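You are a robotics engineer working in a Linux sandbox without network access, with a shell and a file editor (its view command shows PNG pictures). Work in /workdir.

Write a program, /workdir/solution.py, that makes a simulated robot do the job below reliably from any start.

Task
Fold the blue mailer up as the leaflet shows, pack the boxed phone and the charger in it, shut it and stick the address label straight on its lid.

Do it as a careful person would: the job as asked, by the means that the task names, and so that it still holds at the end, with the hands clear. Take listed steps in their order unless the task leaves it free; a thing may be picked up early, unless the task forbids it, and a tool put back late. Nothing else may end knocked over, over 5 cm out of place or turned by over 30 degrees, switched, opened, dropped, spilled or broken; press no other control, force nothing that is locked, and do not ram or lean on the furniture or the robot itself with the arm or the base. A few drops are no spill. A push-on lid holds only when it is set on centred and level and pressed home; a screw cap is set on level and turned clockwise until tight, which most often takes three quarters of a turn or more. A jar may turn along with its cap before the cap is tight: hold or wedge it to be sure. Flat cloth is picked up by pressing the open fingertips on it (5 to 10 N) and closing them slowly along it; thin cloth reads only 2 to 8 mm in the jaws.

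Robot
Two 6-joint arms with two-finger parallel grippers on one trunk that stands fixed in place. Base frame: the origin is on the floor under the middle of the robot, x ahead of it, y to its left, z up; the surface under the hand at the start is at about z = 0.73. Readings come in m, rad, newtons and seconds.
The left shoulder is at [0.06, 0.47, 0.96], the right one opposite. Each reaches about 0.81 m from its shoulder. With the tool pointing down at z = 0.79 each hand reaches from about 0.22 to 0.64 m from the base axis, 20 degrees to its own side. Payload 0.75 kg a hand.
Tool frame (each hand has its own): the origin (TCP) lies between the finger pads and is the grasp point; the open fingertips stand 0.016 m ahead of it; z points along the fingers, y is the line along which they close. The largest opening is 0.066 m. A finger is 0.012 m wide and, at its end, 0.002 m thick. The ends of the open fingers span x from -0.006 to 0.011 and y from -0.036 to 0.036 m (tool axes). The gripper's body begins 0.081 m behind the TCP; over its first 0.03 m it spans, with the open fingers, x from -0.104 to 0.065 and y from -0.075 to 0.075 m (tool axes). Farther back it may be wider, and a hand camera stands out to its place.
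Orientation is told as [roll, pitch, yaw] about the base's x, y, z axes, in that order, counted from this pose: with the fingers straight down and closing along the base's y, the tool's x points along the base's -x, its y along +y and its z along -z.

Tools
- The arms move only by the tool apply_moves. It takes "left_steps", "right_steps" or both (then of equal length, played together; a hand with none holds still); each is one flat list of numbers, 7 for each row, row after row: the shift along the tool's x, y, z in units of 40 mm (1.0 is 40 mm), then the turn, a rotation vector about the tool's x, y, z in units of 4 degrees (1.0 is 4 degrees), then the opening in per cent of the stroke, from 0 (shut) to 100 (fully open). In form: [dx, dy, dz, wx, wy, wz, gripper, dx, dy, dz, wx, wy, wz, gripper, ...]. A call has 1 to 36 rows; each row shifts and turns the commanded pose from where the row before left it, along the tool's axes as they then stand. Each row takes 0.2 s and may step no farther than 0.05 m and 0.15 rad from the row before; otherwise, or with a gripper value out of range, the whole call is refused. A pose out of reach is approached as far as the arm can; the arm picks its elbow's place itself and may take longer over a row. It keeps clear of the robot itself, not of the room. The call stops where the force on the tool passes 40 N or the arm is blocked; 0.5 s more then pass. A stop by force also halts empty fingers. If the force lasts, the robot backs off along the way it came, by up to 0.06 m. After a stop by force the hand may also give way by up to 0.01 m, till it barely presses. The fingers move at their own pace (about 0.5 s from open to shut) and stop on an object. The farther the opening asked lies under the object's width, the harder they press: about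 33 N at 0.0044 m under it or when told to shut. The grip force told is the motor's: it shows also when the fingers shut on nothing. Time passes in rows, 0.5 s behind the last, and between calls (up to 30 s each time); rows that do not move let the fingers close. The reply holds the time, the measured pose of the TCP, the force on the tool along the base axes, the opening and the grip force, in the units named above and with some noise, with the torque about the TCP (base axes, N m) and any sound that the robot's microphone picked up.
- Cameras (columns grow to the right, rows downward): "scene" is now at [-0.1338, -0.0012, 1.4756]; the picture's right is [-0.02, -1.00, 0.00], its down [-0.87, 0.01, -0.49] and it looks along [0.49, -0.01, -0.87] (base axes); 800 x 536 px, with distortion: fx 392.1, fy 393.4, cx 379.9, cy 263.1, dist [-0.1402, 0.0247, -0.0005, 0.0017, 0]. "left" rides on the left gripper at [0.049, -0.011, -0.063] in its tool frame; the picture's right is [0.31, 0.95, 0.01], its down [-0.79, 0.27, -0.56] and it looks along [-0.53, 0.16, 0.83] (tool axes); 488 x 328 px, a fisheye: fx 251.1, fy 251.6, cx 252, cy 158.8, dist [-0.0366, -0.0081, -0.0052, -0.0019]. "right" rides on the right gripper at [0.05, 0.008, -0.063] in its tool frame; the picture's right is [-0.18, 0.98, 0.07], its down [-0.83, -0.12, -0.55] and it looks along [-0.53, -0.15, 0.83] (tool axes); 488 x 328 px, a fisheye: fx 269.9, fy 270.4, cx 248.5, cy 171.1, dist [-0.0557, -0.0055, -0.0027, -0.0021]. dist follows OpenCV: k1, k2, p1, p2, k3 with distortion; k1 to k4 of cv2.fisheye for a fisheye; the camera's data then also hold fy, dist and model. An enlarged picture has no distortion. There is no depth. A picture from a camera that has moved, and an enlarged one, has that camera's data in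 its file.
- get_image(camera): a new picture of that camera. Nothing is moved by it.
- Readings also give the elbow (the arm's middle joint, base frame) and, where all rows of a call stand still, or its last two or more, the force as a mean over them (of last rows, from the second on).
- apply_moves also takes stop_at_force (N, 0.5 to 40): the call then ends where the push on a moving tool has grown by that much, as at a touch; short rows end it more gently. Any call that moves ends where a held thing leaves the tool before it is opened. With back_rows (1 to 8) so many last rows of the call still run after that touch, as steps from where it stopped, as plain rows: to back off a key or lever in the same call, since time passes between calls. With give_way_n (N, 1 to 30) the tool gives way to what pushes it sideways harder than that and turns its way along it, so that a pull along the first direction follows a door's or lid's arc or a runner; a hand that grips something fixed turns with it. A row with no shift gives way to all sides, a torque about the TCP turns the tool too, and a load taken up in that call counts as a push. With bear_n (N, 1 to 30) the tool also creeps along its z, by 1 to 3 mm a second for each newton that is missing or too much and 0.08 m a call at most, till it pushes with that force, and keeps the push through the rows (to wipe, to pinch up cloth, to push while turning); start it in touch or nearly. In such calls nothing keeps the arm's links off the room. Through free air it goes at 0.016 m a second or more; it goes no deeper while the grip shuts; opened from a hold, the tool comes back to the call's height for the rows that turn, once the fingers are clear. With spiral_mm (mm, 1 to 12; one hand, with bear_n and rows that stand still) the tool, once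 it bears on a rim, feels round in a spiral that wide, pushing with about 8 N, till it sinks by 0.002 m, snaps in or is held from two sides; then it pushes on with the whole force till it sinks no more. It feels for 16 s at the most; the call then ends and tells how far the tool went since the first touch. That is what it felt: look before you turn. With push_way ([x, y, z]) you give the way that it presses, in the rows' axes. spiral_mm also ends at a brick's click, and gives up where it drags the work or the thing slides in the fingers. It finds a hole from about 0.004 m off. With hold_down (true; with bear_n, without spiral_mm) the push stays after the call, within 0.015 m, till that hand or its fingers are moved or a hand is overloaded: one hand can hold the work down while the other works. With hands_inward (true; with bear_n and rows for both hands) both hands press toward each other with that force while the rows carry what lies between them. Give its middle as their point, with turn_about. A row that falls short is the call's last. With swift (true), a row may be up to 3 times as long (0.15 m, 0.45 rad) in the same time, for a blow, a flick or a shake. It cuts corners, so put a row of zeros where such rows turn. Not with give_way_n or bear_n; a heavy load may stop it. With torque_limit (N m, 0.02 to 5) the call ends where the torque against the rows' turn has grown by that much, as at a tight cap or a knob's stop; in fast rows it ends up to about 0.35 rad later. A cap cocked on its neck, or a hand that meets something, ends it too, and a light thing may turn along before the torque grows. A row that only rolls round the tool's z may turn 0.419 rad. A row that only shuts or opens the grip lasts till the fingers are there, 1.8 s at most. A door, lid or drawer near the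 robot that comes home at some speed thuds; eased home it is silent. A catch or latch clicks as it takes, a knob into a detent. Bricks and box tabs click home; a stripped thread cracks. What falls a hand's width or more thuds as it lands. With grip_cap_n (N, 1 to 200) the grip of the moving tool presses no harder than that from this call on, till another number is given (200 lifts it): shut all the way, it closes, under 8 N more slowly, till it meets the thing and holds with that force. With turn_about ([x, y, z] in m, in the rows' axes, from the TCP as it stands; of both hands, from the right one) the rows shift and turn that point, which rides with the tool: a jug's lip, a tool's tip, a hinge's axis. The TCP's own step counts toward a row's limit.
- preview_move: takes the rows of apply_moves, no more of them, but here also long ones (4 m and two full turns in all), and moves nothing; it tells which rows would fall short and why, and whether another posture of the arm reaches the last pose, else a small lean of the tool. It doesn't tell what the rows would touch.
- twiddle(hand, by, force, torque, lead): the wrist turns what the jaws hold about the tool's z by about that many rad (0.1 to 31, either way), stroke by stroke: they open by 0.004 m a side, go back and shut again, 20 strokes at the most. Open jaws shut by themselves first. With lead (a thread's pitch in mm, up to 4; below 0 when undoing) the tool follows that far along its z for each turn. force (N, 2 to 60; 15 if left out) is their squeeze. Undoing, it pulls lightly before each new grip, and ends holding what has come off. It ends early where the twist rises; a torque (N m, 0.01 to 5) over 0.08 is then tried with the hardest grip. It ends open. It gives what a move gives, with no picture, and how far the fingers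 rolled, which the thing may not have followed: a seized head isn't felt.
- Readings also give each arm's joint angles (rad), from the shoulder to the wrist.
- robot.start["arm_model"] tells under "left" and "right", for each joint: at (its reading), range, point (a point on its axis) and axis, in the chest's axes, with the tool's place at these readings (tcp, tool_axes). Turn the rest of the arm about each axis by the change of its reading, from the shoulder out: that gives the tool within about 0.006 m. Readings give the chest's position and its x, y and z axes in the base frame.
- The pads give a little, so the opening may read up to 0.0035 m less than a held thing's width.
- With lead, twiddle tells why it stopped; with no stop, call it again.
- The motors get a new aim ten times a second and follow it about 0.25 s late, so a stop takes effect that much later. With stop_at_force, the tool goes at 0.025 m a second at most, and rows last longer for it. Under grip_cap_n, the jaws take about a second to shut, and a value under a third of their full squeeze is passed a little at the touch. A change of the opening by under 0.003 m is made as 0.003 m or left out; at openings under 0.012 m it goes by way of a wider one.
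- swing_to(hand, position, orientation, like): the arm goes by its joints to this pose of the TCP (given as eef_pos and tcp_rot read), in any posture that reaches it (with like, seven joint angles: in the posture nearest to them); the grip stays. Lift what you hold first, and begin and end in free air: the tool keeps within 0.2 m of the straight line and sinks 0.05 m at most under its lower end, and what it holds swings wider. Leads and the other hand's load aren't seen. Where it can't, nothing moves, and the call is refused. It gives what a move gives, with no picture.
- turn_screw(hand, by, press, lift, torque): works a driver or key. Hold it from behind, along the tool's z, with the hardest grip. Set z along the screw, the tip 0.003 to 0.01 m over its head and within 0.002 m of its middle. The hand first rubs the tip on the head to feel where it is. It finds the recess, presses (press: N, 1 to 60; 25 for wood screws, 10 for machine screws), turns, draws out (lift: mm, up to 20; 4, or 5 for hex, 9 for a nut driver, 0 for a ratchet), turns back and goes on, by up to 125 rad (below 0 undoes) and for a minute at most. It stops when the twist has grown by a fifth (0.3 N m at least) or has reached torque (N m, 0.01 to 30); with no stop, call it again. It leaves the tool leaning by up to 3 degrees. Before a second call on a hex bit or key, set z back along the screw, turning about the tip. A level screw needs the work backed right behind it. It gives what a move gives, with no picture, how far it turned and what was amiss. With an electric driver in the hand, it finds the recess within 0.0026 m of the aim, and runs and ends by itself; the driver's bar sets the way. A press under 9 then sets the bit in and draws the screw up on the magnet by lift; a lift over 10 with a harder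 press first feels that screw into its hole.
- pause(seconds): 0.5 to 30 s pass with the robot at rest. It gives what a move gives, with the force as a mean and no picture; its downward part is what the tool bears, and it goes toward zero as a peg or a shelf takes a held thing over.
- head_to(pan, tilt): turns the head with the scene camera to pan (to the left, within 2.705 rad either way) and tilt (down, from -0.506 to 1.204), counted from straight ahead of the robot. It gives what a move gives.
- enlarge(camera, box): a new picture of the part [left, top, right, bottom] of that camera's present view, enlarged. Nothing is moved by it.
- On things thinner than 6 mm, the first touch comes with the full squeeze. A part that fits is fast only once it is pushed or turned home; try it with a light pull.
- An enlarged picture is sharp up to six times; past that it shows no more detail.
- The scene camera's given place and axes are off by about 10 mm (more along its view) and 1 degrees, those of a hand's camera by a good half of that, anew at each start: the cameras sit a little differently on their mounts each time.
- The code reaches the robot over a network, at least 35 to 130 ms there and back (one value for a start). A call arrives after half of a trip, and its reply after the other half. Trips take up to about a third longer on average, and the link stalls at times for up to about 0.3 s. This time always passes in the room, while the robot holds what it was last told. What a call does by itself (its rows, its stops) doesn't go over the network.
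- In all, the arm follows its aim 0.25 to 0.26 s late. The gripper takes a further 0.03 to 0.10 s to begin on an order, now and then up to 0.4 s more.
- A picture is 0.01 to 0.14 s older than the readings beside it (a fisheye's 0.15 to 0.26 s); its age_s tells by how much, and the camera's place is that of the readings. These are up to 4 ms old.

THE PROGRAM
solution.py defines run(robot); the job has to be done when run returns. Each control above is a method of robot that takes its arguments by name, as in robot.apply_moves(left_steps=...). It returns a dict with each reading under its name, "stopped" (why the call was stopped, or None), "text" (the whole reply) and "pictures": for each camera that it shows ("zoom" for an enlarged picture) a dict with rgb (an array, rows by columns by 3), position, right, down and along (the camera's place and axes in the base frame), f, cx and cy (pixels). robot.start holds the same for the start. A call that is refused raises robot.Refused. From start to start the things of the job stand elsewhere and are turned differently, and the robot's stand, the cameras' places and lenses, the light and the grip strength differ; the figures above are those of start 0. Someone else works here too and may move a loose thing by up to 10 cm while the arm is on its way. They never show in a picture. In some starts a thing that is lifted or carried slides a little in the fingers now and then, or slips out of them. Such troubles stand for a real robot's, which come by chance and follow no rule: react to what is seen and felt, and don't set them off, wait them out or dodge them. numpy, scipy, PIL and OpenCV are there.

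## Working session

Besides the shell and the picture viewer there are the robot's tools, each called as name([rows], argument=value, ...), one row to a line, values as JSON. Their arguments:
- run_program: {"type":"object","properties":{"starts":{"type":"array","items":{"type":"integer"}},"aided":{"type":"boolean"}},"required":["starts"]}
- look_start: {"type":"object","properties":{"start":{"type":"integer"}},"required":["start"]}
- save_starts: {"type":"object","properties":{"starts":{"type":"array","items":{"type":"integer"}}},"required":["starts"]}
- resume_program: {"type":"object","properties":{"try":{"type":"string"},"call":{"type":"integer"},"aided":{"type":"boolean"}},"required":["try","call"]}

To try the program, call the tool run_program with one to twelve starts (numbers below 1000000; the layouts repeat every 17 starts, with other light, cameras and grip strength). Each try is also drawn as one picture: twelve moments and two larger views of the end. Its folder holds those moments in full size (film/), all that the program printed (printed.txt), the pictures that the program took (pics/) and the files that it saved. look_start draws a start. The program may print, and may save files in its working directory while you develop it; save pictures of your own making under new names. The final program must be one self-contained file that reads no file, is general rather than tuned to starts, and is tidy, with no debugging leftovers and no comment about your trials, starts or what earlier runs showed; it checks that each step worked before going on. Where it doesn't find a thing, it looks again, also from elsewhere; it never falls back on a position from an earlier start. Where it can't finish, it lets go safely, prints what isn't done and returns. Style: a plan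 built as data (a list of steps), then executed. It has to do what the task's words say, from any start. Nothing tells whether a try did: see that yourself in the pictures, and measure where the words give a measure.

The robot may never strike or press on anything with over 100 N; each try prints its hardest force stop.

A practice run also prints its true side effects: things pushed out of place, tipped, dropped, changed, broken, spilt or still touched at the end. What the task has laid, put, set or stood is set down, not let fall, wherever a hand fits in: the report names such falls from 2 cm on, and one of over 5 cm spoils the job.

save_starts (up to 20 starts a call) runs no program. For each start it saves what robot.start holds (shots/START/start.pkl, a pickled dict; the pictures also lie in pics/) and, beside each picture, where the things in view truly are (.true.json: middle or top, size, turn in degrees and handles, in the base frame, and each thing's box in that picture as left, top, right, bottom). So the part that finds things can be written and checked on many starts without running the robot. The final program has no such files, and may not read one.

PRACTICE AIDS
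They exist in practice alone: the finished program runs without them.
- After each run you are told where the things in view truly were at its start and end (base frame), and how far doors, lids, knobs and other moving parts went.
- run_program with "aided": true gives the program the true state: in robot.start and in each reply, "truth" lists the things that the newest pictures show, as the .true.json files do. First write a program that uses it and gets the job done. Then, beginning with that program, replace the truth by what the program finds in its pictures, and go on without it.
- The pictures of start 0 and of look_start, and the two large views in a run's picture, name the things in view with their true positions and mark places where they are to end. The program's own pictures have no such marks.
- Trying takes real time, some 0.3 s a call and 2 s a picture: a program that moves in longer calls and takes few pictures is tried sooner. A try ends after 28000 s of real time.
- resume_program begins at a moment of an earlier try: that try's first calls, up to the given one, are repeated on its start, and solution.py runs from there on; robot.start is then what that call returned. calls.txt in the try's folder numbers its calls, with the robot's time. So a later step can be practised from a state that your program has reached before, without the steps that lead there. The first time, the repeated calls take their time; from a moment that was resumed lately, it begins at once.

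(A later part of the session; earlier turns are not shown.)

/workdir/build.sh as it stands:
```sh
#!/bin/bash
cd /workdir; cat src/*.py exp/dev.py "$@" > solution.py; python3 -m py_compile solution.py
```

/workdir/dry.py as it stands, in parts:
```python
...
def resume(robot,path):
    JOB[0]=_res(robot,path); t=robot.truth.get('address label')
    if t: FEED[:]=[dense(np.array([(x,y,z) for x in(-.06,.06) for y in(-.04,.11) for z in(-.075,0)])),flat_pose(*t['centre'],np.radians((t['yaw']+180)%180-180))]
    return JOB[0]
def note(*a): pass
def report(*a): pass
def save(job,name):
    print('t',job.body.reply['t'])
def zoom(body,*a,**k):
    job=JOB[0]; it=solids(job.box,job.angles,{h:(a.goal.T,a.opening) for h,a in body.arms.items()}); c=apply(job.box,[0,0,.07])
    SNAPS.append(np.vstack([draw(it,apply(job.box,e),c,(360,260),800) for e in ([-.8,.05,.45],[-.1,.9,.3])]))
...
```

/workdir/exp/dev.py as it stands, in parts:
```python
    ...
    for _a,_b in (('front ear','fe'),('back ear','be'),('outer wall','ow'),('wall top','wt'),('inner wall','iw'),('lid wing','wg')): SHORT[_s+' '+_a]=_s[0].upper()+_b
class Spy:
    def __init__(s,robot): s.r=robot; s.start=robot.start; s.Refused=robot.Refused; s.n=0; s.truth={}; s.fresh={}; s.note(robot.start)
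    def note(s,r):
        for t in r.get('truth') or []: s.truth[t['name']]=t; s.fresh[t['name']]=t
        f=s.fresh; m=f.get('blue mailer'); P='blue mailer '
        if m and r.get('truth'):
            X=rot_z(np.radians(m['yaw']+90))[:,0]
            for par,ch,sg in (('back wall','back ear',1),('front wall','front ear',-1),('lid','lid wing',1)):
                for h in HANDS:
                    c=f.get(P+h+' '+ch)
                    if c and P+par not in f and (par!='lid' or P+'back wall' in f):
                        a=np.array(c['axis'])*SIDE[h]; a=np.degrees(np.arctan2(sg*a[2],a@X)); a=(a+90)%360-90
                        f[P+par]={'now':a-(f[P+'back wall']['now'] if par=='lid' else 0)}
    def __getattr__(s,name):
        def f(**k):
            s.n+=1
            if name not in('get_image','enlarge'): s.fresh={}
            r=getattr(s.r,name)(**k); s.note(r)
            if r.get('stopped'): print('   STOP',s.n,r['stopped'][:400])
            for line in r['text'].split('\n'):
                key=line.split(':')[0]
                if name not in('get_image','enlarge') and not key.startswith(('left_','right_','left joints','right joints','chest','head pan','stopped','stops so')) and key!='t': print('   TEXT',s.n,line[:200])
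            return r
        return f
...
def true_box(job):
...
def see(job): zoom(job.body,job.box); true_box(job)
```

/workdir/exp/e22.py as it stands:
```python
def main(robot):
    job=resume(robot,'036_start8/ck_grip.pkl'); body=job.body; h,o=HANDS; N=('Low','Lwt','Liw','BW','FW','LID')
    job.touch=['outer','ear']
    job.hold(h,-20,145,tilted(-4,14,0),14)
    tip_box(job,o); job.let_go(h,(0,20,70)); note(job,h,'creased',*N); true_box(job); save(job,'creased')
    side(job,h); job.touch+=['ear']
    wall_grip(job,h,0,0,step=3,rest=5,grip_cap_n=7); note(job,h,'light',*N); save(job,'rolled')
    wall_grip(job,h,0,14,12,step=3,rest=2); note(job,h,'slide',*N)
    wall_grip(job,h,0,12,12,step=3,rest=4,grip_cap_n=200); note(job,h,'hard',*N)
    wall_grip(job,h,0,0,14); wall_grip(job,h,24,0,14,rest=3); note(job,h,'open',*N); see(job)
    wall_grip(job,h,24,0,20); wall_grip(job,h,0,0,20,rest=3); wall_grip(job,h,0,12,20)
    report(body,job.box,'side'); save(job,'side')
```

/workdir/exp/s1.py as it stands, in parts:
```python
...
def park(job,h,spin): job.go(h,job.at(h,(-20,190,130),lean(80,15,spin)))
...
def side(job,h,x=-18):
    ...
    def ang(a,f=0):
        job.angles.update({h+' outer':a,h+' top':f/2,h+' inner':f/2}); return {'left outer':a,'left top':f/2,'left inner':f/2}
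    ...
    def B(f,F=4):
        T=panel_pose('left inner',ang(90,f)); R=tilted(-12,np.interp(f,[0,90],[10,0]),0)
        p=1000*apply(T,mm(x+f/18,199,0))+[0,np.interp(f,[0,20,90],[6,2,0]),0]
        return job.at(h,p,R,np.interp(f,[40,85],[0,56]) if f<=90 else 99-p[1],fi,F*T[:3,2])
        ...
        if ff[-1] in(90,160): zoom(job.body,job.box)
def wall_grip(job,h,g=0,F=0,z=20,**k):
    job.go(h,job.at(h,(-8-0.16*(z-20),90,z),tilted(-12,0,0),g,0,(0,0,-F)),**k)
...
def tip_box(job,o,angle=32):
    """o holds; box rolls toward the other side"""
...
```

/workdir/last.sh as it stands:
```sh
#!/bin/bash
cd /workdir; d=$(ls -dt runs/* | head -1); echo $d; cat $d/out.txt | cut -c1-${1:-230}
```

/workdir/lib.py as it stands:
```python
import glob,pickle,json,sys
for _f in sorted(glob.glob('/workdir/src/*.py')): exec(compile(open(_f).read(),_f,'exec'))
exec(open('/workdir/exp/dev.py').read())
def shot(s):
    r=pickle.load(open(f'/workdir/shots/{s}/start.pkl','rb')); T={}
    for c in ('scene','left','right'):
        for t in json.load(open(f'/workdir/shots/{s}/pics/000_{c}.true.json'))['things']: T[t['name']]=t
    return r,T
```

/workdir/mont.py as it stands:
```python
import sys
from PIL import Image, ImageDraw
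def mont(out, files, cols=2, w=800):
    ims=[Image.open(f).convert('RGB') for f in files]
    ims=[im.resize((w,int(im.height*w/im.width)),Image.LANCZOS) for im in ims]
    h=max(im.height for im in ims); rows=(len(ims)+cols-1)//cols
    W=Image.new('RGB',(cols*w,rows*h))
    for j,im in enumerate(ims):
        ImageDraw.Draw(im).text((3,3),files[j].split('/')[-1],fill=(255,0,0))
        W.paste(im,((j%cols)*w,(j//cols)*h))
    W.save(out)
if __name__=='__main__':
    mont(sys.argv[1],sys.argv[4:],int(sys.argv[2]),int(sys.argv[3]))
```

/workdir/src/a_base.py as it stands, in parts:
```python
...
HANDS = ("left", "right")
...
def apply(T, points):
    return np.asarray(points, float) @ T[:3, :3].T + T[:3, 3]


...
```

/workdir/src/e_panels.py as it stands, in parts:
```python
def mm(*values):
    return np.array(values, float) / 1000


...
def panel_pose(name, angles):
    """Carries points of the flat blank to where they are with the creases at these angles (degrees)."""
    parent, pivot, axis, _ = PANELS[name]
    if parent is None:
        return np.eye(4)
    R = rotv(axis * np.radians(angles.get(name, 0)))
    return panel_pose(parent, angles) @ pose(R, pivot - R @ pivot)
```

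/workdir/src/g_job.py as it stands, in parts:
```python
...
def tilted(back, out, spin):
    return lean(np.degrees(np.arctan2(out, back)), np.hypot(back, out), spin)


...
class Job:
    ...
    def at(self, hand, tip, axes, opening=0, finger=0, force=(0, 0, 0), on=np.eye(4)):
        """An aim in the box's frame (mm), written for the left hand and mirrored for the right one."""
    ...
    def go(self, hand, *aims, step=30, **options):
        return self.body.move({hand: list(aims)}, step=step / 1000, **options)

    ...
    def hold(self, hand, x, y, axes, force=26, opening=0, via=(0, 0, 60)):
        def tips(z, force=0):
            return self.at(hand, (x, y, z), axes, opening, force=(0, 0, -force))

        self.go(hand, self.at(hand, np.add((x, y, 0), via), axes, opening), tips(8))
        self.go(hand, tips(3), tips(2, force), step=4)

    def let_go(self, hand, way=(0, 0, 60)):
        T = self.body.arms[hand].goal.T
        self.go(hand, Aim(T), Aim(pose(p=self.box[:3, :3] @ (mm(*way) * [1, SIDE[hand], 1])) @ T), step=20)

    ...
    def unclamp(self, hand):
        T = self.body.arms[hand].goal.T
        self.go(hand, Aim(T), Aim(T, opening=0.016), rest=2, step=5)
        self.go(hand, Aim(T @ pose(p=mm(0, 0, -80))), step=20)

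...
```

View /workdir/pics/m.png

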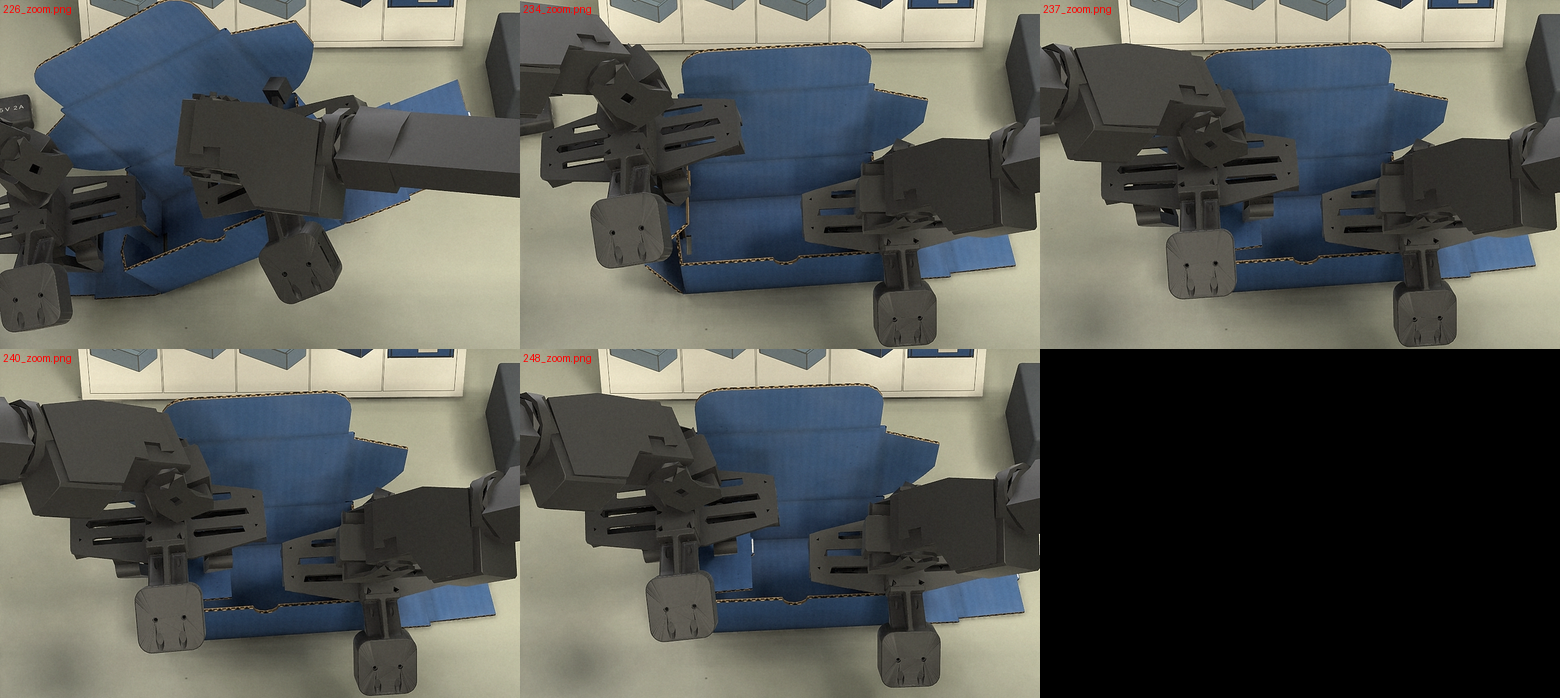

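```bash
cd /workdir && python3 - <<'E'
s=open('exp/s1.py').read()
a=s.index("    def B(f"); b=s.index("def wall_grip")
s=s[:a]+'''    def B(f):
        T=panel_pose('left inner',{'left outer':90,'left top':min(0.8*f,85),'left inner':f-min(0.8*f,85)}); ang(90,f)
        out=np.interp(f,[45,65,80,130],[10,24,24,0]); R=tilted(np.interp(f,[45,65,80,130],[-9,-7,-7,-12]),out,0)
        p=1000*apply(T,mm(x+f/18,199,0))+[0,np.interp(f,[20,90],[2,0]),0]
        g=(95.5+np.interp(f,[65,75],[12,0])-p[1])/np.cos(np.radians(out)) if f>50 else 0
        return job.at(h,p,R,min(g,66),fi,[0,-3,4*T[2,2]-2*(f>80)])
    for ff in((45,),(55,65),(75,),(90,),(105,120),(140,160),(175,)):
        job.go(h,*[B(f) for f in ff],step=6); note(job,h,ff[-1],*N)
        if ff[-1] in(75,160): zoom(job.body,job.box)
'''+s[b:]
open('exp/s1.py','w').write(s)
s=open('exp/dev.py').read()
s=s.replace("if r.get('stopped'): print('   STOP',s.n,r['stopped'][:400])","if r.get('stopped'):\n                print('   STOP',s.n,r['stopped'][:160])\n                if 'its limit' in r['stopped'] and ABORT: raise RuntimeError('force stop')")
s=s.replace("class Spy:","ABORT=True\nclass Spy:")
open('exp/dev.py','w').write(s)
s=open('exp/e22.py').read()
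a=s.index("    job.hold"); b=s.index("    side(")
s=s[:a]+s[b:]
s=s.replace("036_start8/ck_grip","037_start8/ck_creased")
open('exp/e23.py','w').write(s)
E
python3 dry.py exp/s1.py exp/e23.py | awk '!s[$1$2$3]++'; ./build.sh exp/s1.py exp/e23.py
```

```text
  side:50 l body 4(lcam/flap)
  side:50 l fing 2(lfinger-1/left front ear) body -1(lcam/left wing)
  wall_grip:53 l body 4(lcam/left wing)
t 463.90000000000003
t 473.20000000000005
```

resume_program(try="037_start8", call=184, aided=true)

```text
start 8: the program ran to its end; ended at 476 s after 24 calls; force stops 0; side effects: post box is still touched; post box right front ear is still touched; post box right back ear is still touched; post box left side is still touched; post box left inner is still touched; picture: runs/038_start8/film.png
truly, at the start (base frame, m): blue mailer middle [0.338, 0.002, 0.728], turned -83.0 degrees; boxed phone middle [0.522, 0.42, 0.735], turned -39.0 degrees; blue mailer inside top [0.342, 0.002, 0.73], turned -83.0 degrees; charger middle [0.52, 0.267, 0.736], turned -76.0 degrees; address label middle [0.505, -0.302, 0.802], turned -90.0 degrees; blue mailer left inner wall middle [0.315, 0.188, 0.728], turned to -0.0 degrees (shut 90.0, open 0.0); blue mailer left wall top middle [0.319, 0.156, 0.728], turned to -0.0 degrees (shut 90.0, open 0.0); blue mailer left outer wall middle [0.323, 0.124, 0.728], turned to -0.0 degrees (shut 90.0, open 0.0); blue mailer left back ear middle [0.403, 0.123, 0.728], turned to 0.0 degrees (shut 90.0, open 0.0); blue mailer left lid wing middle [0.484, 0.124, 0.728], turned to 0.0 degrees (shut 90.0, open 0.0); blue mailer left front ear middle [0.245, 0.103, 0.728], turned to -0.0 degrees (shut 90.0, open 0.0); blue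 mailer back wall middle [0.418, 0.012, 0.728], turned to -0.0 degrees (shut 90.0, open 0.0); blue mailer right front ear middle [0.273, -0.12, 0.728], turned to -0.0 degrees (shut 90.0, open 0.0); blue mailer front wall middle [0.258, -0.008, 0.728], turned to 0.0 degrees (shut 90.0, open 0.0); blue mailer right outer wall middle [0.353, -0.12, 0.728], turned to -0.0 degrees (shut 90.0, open 0.0); blue mailer lid middle [0.497, 0.021, 0.728], turned to -0.0 degrees (shut 90.0, open 0.0)
truly, at the end (base frame, m): blue mailer middle [0.374, 0.004, 0.728], turned -86.0 degrees; boxed phone middle [0.522, 0.42, 0.735], turned -39.0 degrees; blue mailer inside top [0.378, 0.005, 0.73], turned -86.0 degrees; charger middle [0.52, 0.267, 0.736], turned -76.0 degrees; address label middle [0.505, -0.302, 0.802], turned -90.0 degrees; blue mailer left inner wall middle [0.368, 0.091, 0.761], turned to 109.7 degrees (shut 90.0, open 0.0); blue mailer left outer wall middle [0.368, 0.097, 0.758], turned to 90.0 degrees (shut 90.0, open 0.0); blue mailer left front ear middle [0.336, 0.092, 0.758], turned to 89.5 degrees (shut 90.0, open 0.0); blue mailer left wall top middle [0.368, 0.094, 0.789], turned to 70.4 degrees (shut 90.0, open 0.0); blue mailer right front ear middle [0.349, -0.088, 0.758], turned to 89.8 degrees (shut 90.0, open 0.0); blue mailer right back ear middle [0.409, -0.084, 0.757], turned to 89.5 degrees (shut 90.0, open 0.0); blue mailer right outer wall middle [0.383, -0.118, 0.729], turned to 0.4 degrees (shut 90.0, open 0.0); blue mailer left back ear middle [0.397, 0.096, 0.757], turned to 89.5 degrees (shut 90.0, open 0.0); blue mailer right wall top middle [0.385, -0.151, 0.729], turned to 0.1 degrees (shut 90.0, open 0.0); blue mailer left lid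 wing middle [0.415, 0.111, 0.837], turned to 1.6 degrees (shut 90.0, open 0.0); blue mailer right inner wall middle [0.387, -0.183, 0.729], turned to -0.0 degrees (shut 90.0, open 0.0)
truly, parts that move: blue mailer left inner wall turns from 90 (shut) to 0 (open) degrees: -0 at the start, -0 to 110.3 on the way, 109.7 at the end; blue mailer left wall top turns from 90 (shut) to 0 (open) degrees: -0 at the start, -0 to 93.9 on the way, 70.4 at the end; blue mailer left outer wall turns from 90 (shut) to 0 (open) degrees: -0 at the start, -0 to 90.4 on the way, 90 at the end; blue mailer left back ear turns from 90 (shut) to 0 (open) degrees: 0 at the start, 0 to 90 on the way, 89.5 at the end; blue mailer left lid wing turns from 90 (shut) to 0 (open) degrees: 0 at the start, 0 to 1.6 on the way, 1.6 at the end; blue mailer left front ear turns from 90 (shut) to 0 (open) degrees: -0 at the start, -0 to 90 on the way, 89.5 at the end; blue mailer back wall turns from 90 (shut) to 0 (open) degrees: -0 at the start, -0 to 90 on the way, 90 at the end; blue mailer right front ear turns from 90 (shut) to 0 (open) degrees: -0 at the start, -0 to 89.8 on the way, 89.8 at the end
```

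```bash
cd /workdir && ./last.sh 200; d=$(ls -dt runs/* | head -1); python3 mont.py pics/m.png 3 520 $(ls $d/pics/*zoom.png | tail -3)
```

```text
runs/038_start8
#186 on [-19 217   3] e[-0.6  4.   0.5] F[-4 10  2] q5 0.4 g0.0 6/0/0/?/?/90 [0.372, 0.004, 0.728] y5 t0
#187 (16, 38, 18) [-18 193  52] e[ 0.3 -1.4  3.6] F[ 0  4 -2] q5 0.5 g0.0 11/22/19/?/?/90 [0.373, 0.003, 0.728] y5 t0
#188 (32, 50, 18) [-18 159  79] e[ 0.2 -1.5  3.6] F[ 0  2 -2] q5 0.6 g0.0 24/38/21/79/?/90 [0.373, 0.003, 0.728] y5 t0
#189 (72, 48, 18) [-19  85  98] e[-1.1 -3.4  2.7] F[-2  6  1] q5 0.7 g0.0 63/50/19/84/89/90 [0.373, 0.003, 0.728] y5 t0
#191 45 [-18  64  96] e[-2.1  0.1  0.7] F[-4  6  1] q5 0.8 g0.0 77/48/17/87/?/90 [0.373, 0.003, 0.728] y5 t0
#192 65 [-18  53  83] e[-3.4 -0.   0.3] F[ 0 -1  3] q5 0.4 g59.0 87/50/17/89/89/90 [0.373, 0.003, 0.728] y5 t0
#193 75 [-18  50  75] e[-3.7 -0.  -0.1] F[-3  4  3] q5 0.4 g49.7 90/55/18/90/90/90 [0.373, 0.003, 0.728] y5 t0
#195 90 [-17  48  61] e[-4.   0.6 -3.1] F[-3  5  3] q5 0.5 g50.0 90/76/18/90/90/90 [0.373, 0.003, 0.728] y5 t0
#196 120 [-15  50  41] e[-3.3 -0.8 -1.3] F[-3  5  4] q5 0.7 g44.6 90/92/30/90/90/90 [0.373, 0.003, 0.728] y5 t0
#197 160 [-11  69  26] e[-2.1 -2.8  2.6] F[ 0 -3  5] q5 0.8 g22.3 90/94/66/90/90/90 [0.373, 0.003, 0.728] y5 t0
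#199 175 [-11  76  27] e[-2.9 -5.4  5.3] F[ 2 -8 -3] q5 0.8 g17.6 89/85/80/89/89/90 [0.374, 0.003, 0.729] y4 t0
#200 light [-10  84  26] e[-2.2 -6.2  6.4] F[  2 -11  -3] q5 0.7 g17.6 89/84/82/90/85/3 [0.374, 0.003, 0.728] y4 t0
CHECKPOINT rolled call 200 t 465.6
#201 slide [-9 83 19] e[-2.6 -6.5  7.1] F[-1 -5 17] q5 0.7 g18.7 89/83/84/90/85/? [0.374, 0.003, 0.728] y4 t0
#202 hard [-9 88 18] e[-2.3 -2.4  6.1] F[-4  0 11] q5 0.7 g8.3 90/71/109/90/85/? [0.374, 0.003, 0.728] y4 t0
#204 open [-6 90 19] e[ 1.2 -0.5  5.2] F[ 1 -1 -3] q5 0.7 g24.5 90/70/109/90/85/3 [0.375, 0.003, 0.728] y4 t0
#208 side  L tip[-9.8 90.2 21.9] e[0.2 0.2 2.3] F[ 0 -4 13] R tip[  2.5 -88.5   2. ] e[-1.4  1.7 -3.1] F[2 2 8] FW 85 BW 90 LID 3 Lfe 90 Lbe 90 Low 90 Lwt 70 Liw 110 Lwg 2 Rfe 90 Rbe 90 Row 0 Rwt 0 Ri
CHECKPOINT side call 208 t 476.3
```

View /workdir/pics/m.png

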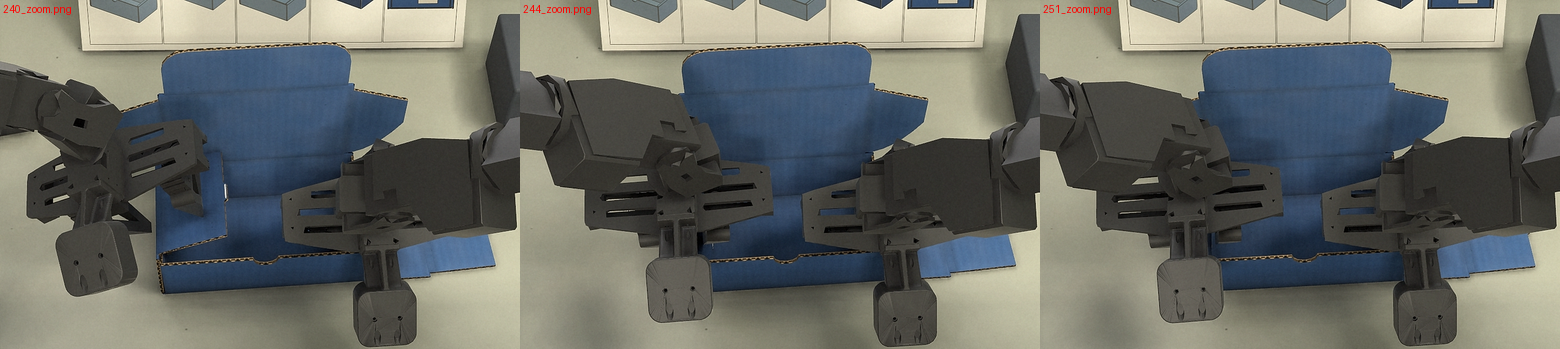

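```bash
cd /workdir && cat > exp/e24.py <<'E'
def main(robot):
    job=resume(robot,'038_start8/ck_side.pkl'); body=job.body; h,o=HANDS; N=('Low','Lwt','Liw','BW','FW')
    def seat(h):
        N=[h[0].upper()+k for k in('ow','wt','iw')]+['BW','FW']
        wall_grip(job,h,0,0,20); wall_grip(job,h,24,0,20,rest=2); wall_grip(job,h,24,0,80)
        R=tilted(-10,0,60)
        job.go(h,job.at(h,(-8,88,80),R),job.at(h,(-8,88,68),R))
        for F in (8,16,24,32):
            job.go(h,job.at(h,(-8,88,62),R,force=(0,0,-F)),step=3,rest=2); note(job,h,F,*N)
        job.go(h,job.at(h,(-8,88,63),R),job.at(h,(-8,88,80),R)); note(job,h,'free',*N)
    seat(h)
    wall_grip(job,h,30,0,80); wall_grip(job,h,24,0,20); wall_grip(job,h,0,0,20,rest=3); wall_grip(job,h,0,10,20)
    job.unclamp(o); job.go(o,job.at(o,(-20,150,90),tilted(-4,14,0))); see(job); report(body,job.box,'left'); save(job,'left')
    h,o=o,h; N=('Row','Rwt','Riw','BW','FW')
    job.hold(h,-20,145,tilted(-4,14,0),14)
    tip_box(job,o,40); job.let_go(h,(0,20,70)); note(job,h,'creased',*N); true_box(job); save(job,'creased')
    side(job,h); job.touch+=['ear']
    wall_grip(job,h,0,6,20,step=3,rest=4); note(job,h,'hard',*N)
    seat(h); park(job,h,60); see(job)
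    report(body,job.box,'side'); save(job,'sides')
E
python3 dry.py exp/s1.py exp/e24.py | awk '!s[$1$2$3]++'; ./build.sh exp/s1.py exp/e24.py
```

```text
  wall_grip:53 l body 4(lcam/left wing)
  seat:7 l body -1(lrail/flap)
  seat:9 l body -1(lrail/flap)
  seat:10 l body -3(lrail/flap)
  unclamp:112 r fing 0(rfinger+1/right outer) body 11(rcam/right wing)
  unclamp:113 r fing 1(rfinger-1/front)
t 502.50000000000006
  hold:55 r fing -1(rfinger+1/right outer)
TROUBLE the left hand can't reach [359.  37. 862.] None [('main', 16), ('tip_box', 64)]
```

resume_program(try="038_start8", call=208, aided=true)

```text
start 8: the program ran to its end; ended at 508 s after 19 calls; force stops 0; side effects: post box right side is still touched; post box left side is still touched; post box left inner is still touched; picture: runs/039_start8/film.png
truly, at the start (base frame, m): blue mailer middle [0.338, 0.002, 0.728], turned -83.0 degrees; boxed phone middle [0.522, 0.42, 0.735], turned -39.0 degrees; blue mailer inside top [0.342, 0.002, 0.73], turned -83.0 degrees; charger middle [0.52, 0.267, 0.736], turned -76.0 degrees; address label middle [0.505, -0.302, 0.802], turned -90.0 degrees; blue mailer left inner wall middle [0.315, 0.188, 0.728], turned to -0.0 degrees (shut 90.0, open 0.0); blue mailer left wall top middle [0.319, 0.156, 0.728], turned to -0.0 degrees (shut 90.0, open 0.0); blue mailer left outer wall middle [0.323, 0.124, 0.728], turned to -0.0 degrees (shut 90.0, open 0.0); blue mailer left back ear middle [0.403, 0.123, 0.728], turned to 0.0 degrees (shut 90.0, open 0.0); blue mailer left lid wing middle [0.484, 0.124, 0.728], turned to 0.0 degrees (shut 90.0, open 0.0); blue mailer left front ear middle [0.245, 0.103, 0.728], turned to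 -0.0 degrees (shut 90.0, open 0.0); blue mailer back wall middle [0.418, 0.012, 0.728], turned to -0.0 degrees (shut 90.0, open 0.0); blue mailer right front ear middle [0.273, -0.12, 0.728], turned to -0.0 degrees (shut 90.0, open 0.0); blue mailer front wall middle [0.258, -0.008, 0.728], turned to 0.0 degrees (shut 90.0, open 0.0); blue mailer right outer wall middle [0.353, -0.12, 0.728], turned to -0.0 degrees (shut 90.0, open 0.0); blue mailer lid middle [0.497, 0.021, 0.728], turned to -0.0 degrees (shut 90.0, open 0.0)
truly, at the end (base frame, m): blue mailer middle [0.374, 0.005, 0.728], turned -86.0 degrees; boxed phone middle [0.522, 0.42, 0.735], turned -39.0 degrees; blue mailer inside top [0.378, 0.005, 0.73], turned -86.0 degrees; address label middle [0.505, -0.302, 0.802], turned -90.0 degrees; blue mailer left inner wall middle [0.368, 0.092, 0.761], turned to 109.7 degrees (shut 90.0, open 0.0); blue mailer left outer wall middle [0.368, 0.098, 0.758], turned to 90.0 degrees (shut 90.0, open 0.0); blue mailer left front ear middle [0.336, 0.093, 0.758], turned to 89.5 degrees (shut 90.0, open 0.0); blue mailer left wall top middle [0.368, 0.095, 0.789], turned to 70.4 degrees (shut 90.0, open 0.0); blue mailer right wall top middle [0.385, -0.151, 0.728], turned to 0.6 degrees (shut 90.0, open 0.0); blue mailer right outer wall middle [0.383, -0.118, 0.728], turned to -0.0 degrees (shut 90.0, open 0.0); blue mailer left back ear middle [0.397, 0.097, 0.757], turned to 89.5 degrees (shut 90.0, open 0.0); blue mailer right inner wall middle [0.387, -0.182, 0.729], turned to 0.2 degrees (shut 90.0, open 0.0); blue mailer right front ear middle [0.349, -0.087, 0.759], turned to 89.8 degrees (shut 90.0, open 0.0); blue mailer right back ear middle [0.41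, -0.083, 0.757], turned to 89.4 degrees (shut 90.0, open 0.0); blue mailer left lid wing middle [0.417, 0.112, 0.837], turned to 1.6 degrees (shut 90.0, open 0.0); blue mailer front wall middle [0.32, 0.001, 0.757], turned to 84.5 degrees (shut 90.0, open 0.0)
truly, parts that move: blue mailer left inner wall turns from 90 (shut) to 0 (open) degrees: -0 at the start, -0 to 110.3 on the way, 109.7 at the end; blue mailer left wall top turns from 90 (shut) to 0 (open) degrees: -0 at the start, -0 to 93.9 on the way, 70.4 at the end; blue mailer left outer wall turns from 90 (shut) to 0 (open) degrees: -0 at the start, -0 to 90.4 on the way, 90 at the end; blue mailer left back ear turns from 90 (shut) to 0 (open) degrees: 0 at the start, 0 to 90 on the way, 89.5 at the end; blue mailer left lid wing turns from 90 (shut) to 0 (open) degrees: 0 at the start, 0 to 1.6 on the way, 1.6 at the end; blue mailer left front ear turns from 90 (shut) to 0 (open) degrees: -0 at the start, -0 to 90 on the way, 89.5 at the end; blue mailer back wall turns from 90 (shut) to 0 (open) degrees: -0 at the start, -0 to 90 on the way, 90 at the end; blue mailer right front ear turns from 90 (shut) to 0 (open) degrees: -0 at the start, -0 to 89.8 on the way, 89.8 at the end
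```

```bash
cd /workdir && ./last.sh 200; d=$(ls -dt runs/* | head -1); python3 mont.py pics/m.png 3 520 $(ls $d/pics/*zoom.png | tail -5)
```

```text
runs/039_start8
#213 8 [-7 89 64] e[0.6 1.5 1.7] F[-2  2 18] q5 0.9 g0.0 90/69/109/90/85 [0.374, 0.004, 0.728] y4 t0
#214 16 [-7 90 64] e[0.7 1.5 1.8] F[-2  1 20] q5 0.9 g0.0 90/69/109/90/85 [0.374, 0.004, 0.728] y4 t0
#215 24 [-7 90 64] e[0.8 1.8 1.7] F[-2  1 30] q5 0.9 g0.0 90/70/109/90/85 [0.374, 0.004, 0.728] y4 t0
#216 32 [-7 90 64] e[0.6 2.  1.7] F[-2  4 34] q5 0.9 g0.0 90/70/108/90/85 [0.374, 0.004, 0.728] y4 t0
#217 free [-6 89 82] e[1.7 0.5 1.5] F[-1  0 -4] q5 0.9 g0.0 90/70/109/90/84 [0.374, 0.004, 0.728] y4 t0
#225 left  L tip[-7.8 88.6 21.3] e[1.9 0.5 1.7] F[ 2 -4 16] R tip[ -21.8 -151.7   88.8] e[-0.2  0.1 -1.1] F[ 4  2 -3] FW 85 BW 90 LID 2 Lfe 90 Lbe 90 Low 90 Lwt 71 Liw 110 Lwg 2 Rfe 90 Rwt 0 Riw 0 Rwg
CHECKPOINT left call 225 t 504.2
Traceback (most recent call last):
  File "solution.py", line 744, in run
    try: main(Spy(robot))
         ~~~~^^^^^^^^^^^^
  File "solution.py", line 869, in main
    tip_box(job,o,40); job.let_go(h,(0,20,70)); note(job,h,'creased',*N); true_box(job); save(job,'creased')
    ~~~~~~~^^^^^^^^^^
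  File "solution.py", line 845, in tip_box
    job.go(o,G(0,0),G(angle/2,4),G(angle,4),step=12,rest=12); note(job,o,'tipped',*[h[0].upper()+k for k in('ow','wt','iw')],'FW','BW')
    ~~~~~~^^^^^^^^^^^^^^^^^^^^^^^^^^^^^^^^^^^^^^^^^^^^^^^^^^
  File "solution.py", line 601, in go
    return self.body.move({hand: list(aims)}, step=step / 1000, **options)
           ~~~~~~~~~~~~~~^^^^^^^^^^^^^^^^^^^^^^^^^^^^^^^^^^^^^^^^^^^^^^^^^
  File "solution.py", line 334, in move
    new = [arm.command_for(A.toward(B, s, change)) for arm, A, B, change in zip(arms, starts, ends, turns)]
           ~~~~~~~~~~~~~~~^^^^^^^^^^^^^^^^^^^^^^^^
  File "solution.py", line 269, in command_for
    raise Trouble(f"the {self.hand} hand can't reach {np.round(goal.T[:3, 3] * 1000)} {q}")
<run_path>.Trouble: the left hand can't reach [359.  37. 861.] None
```

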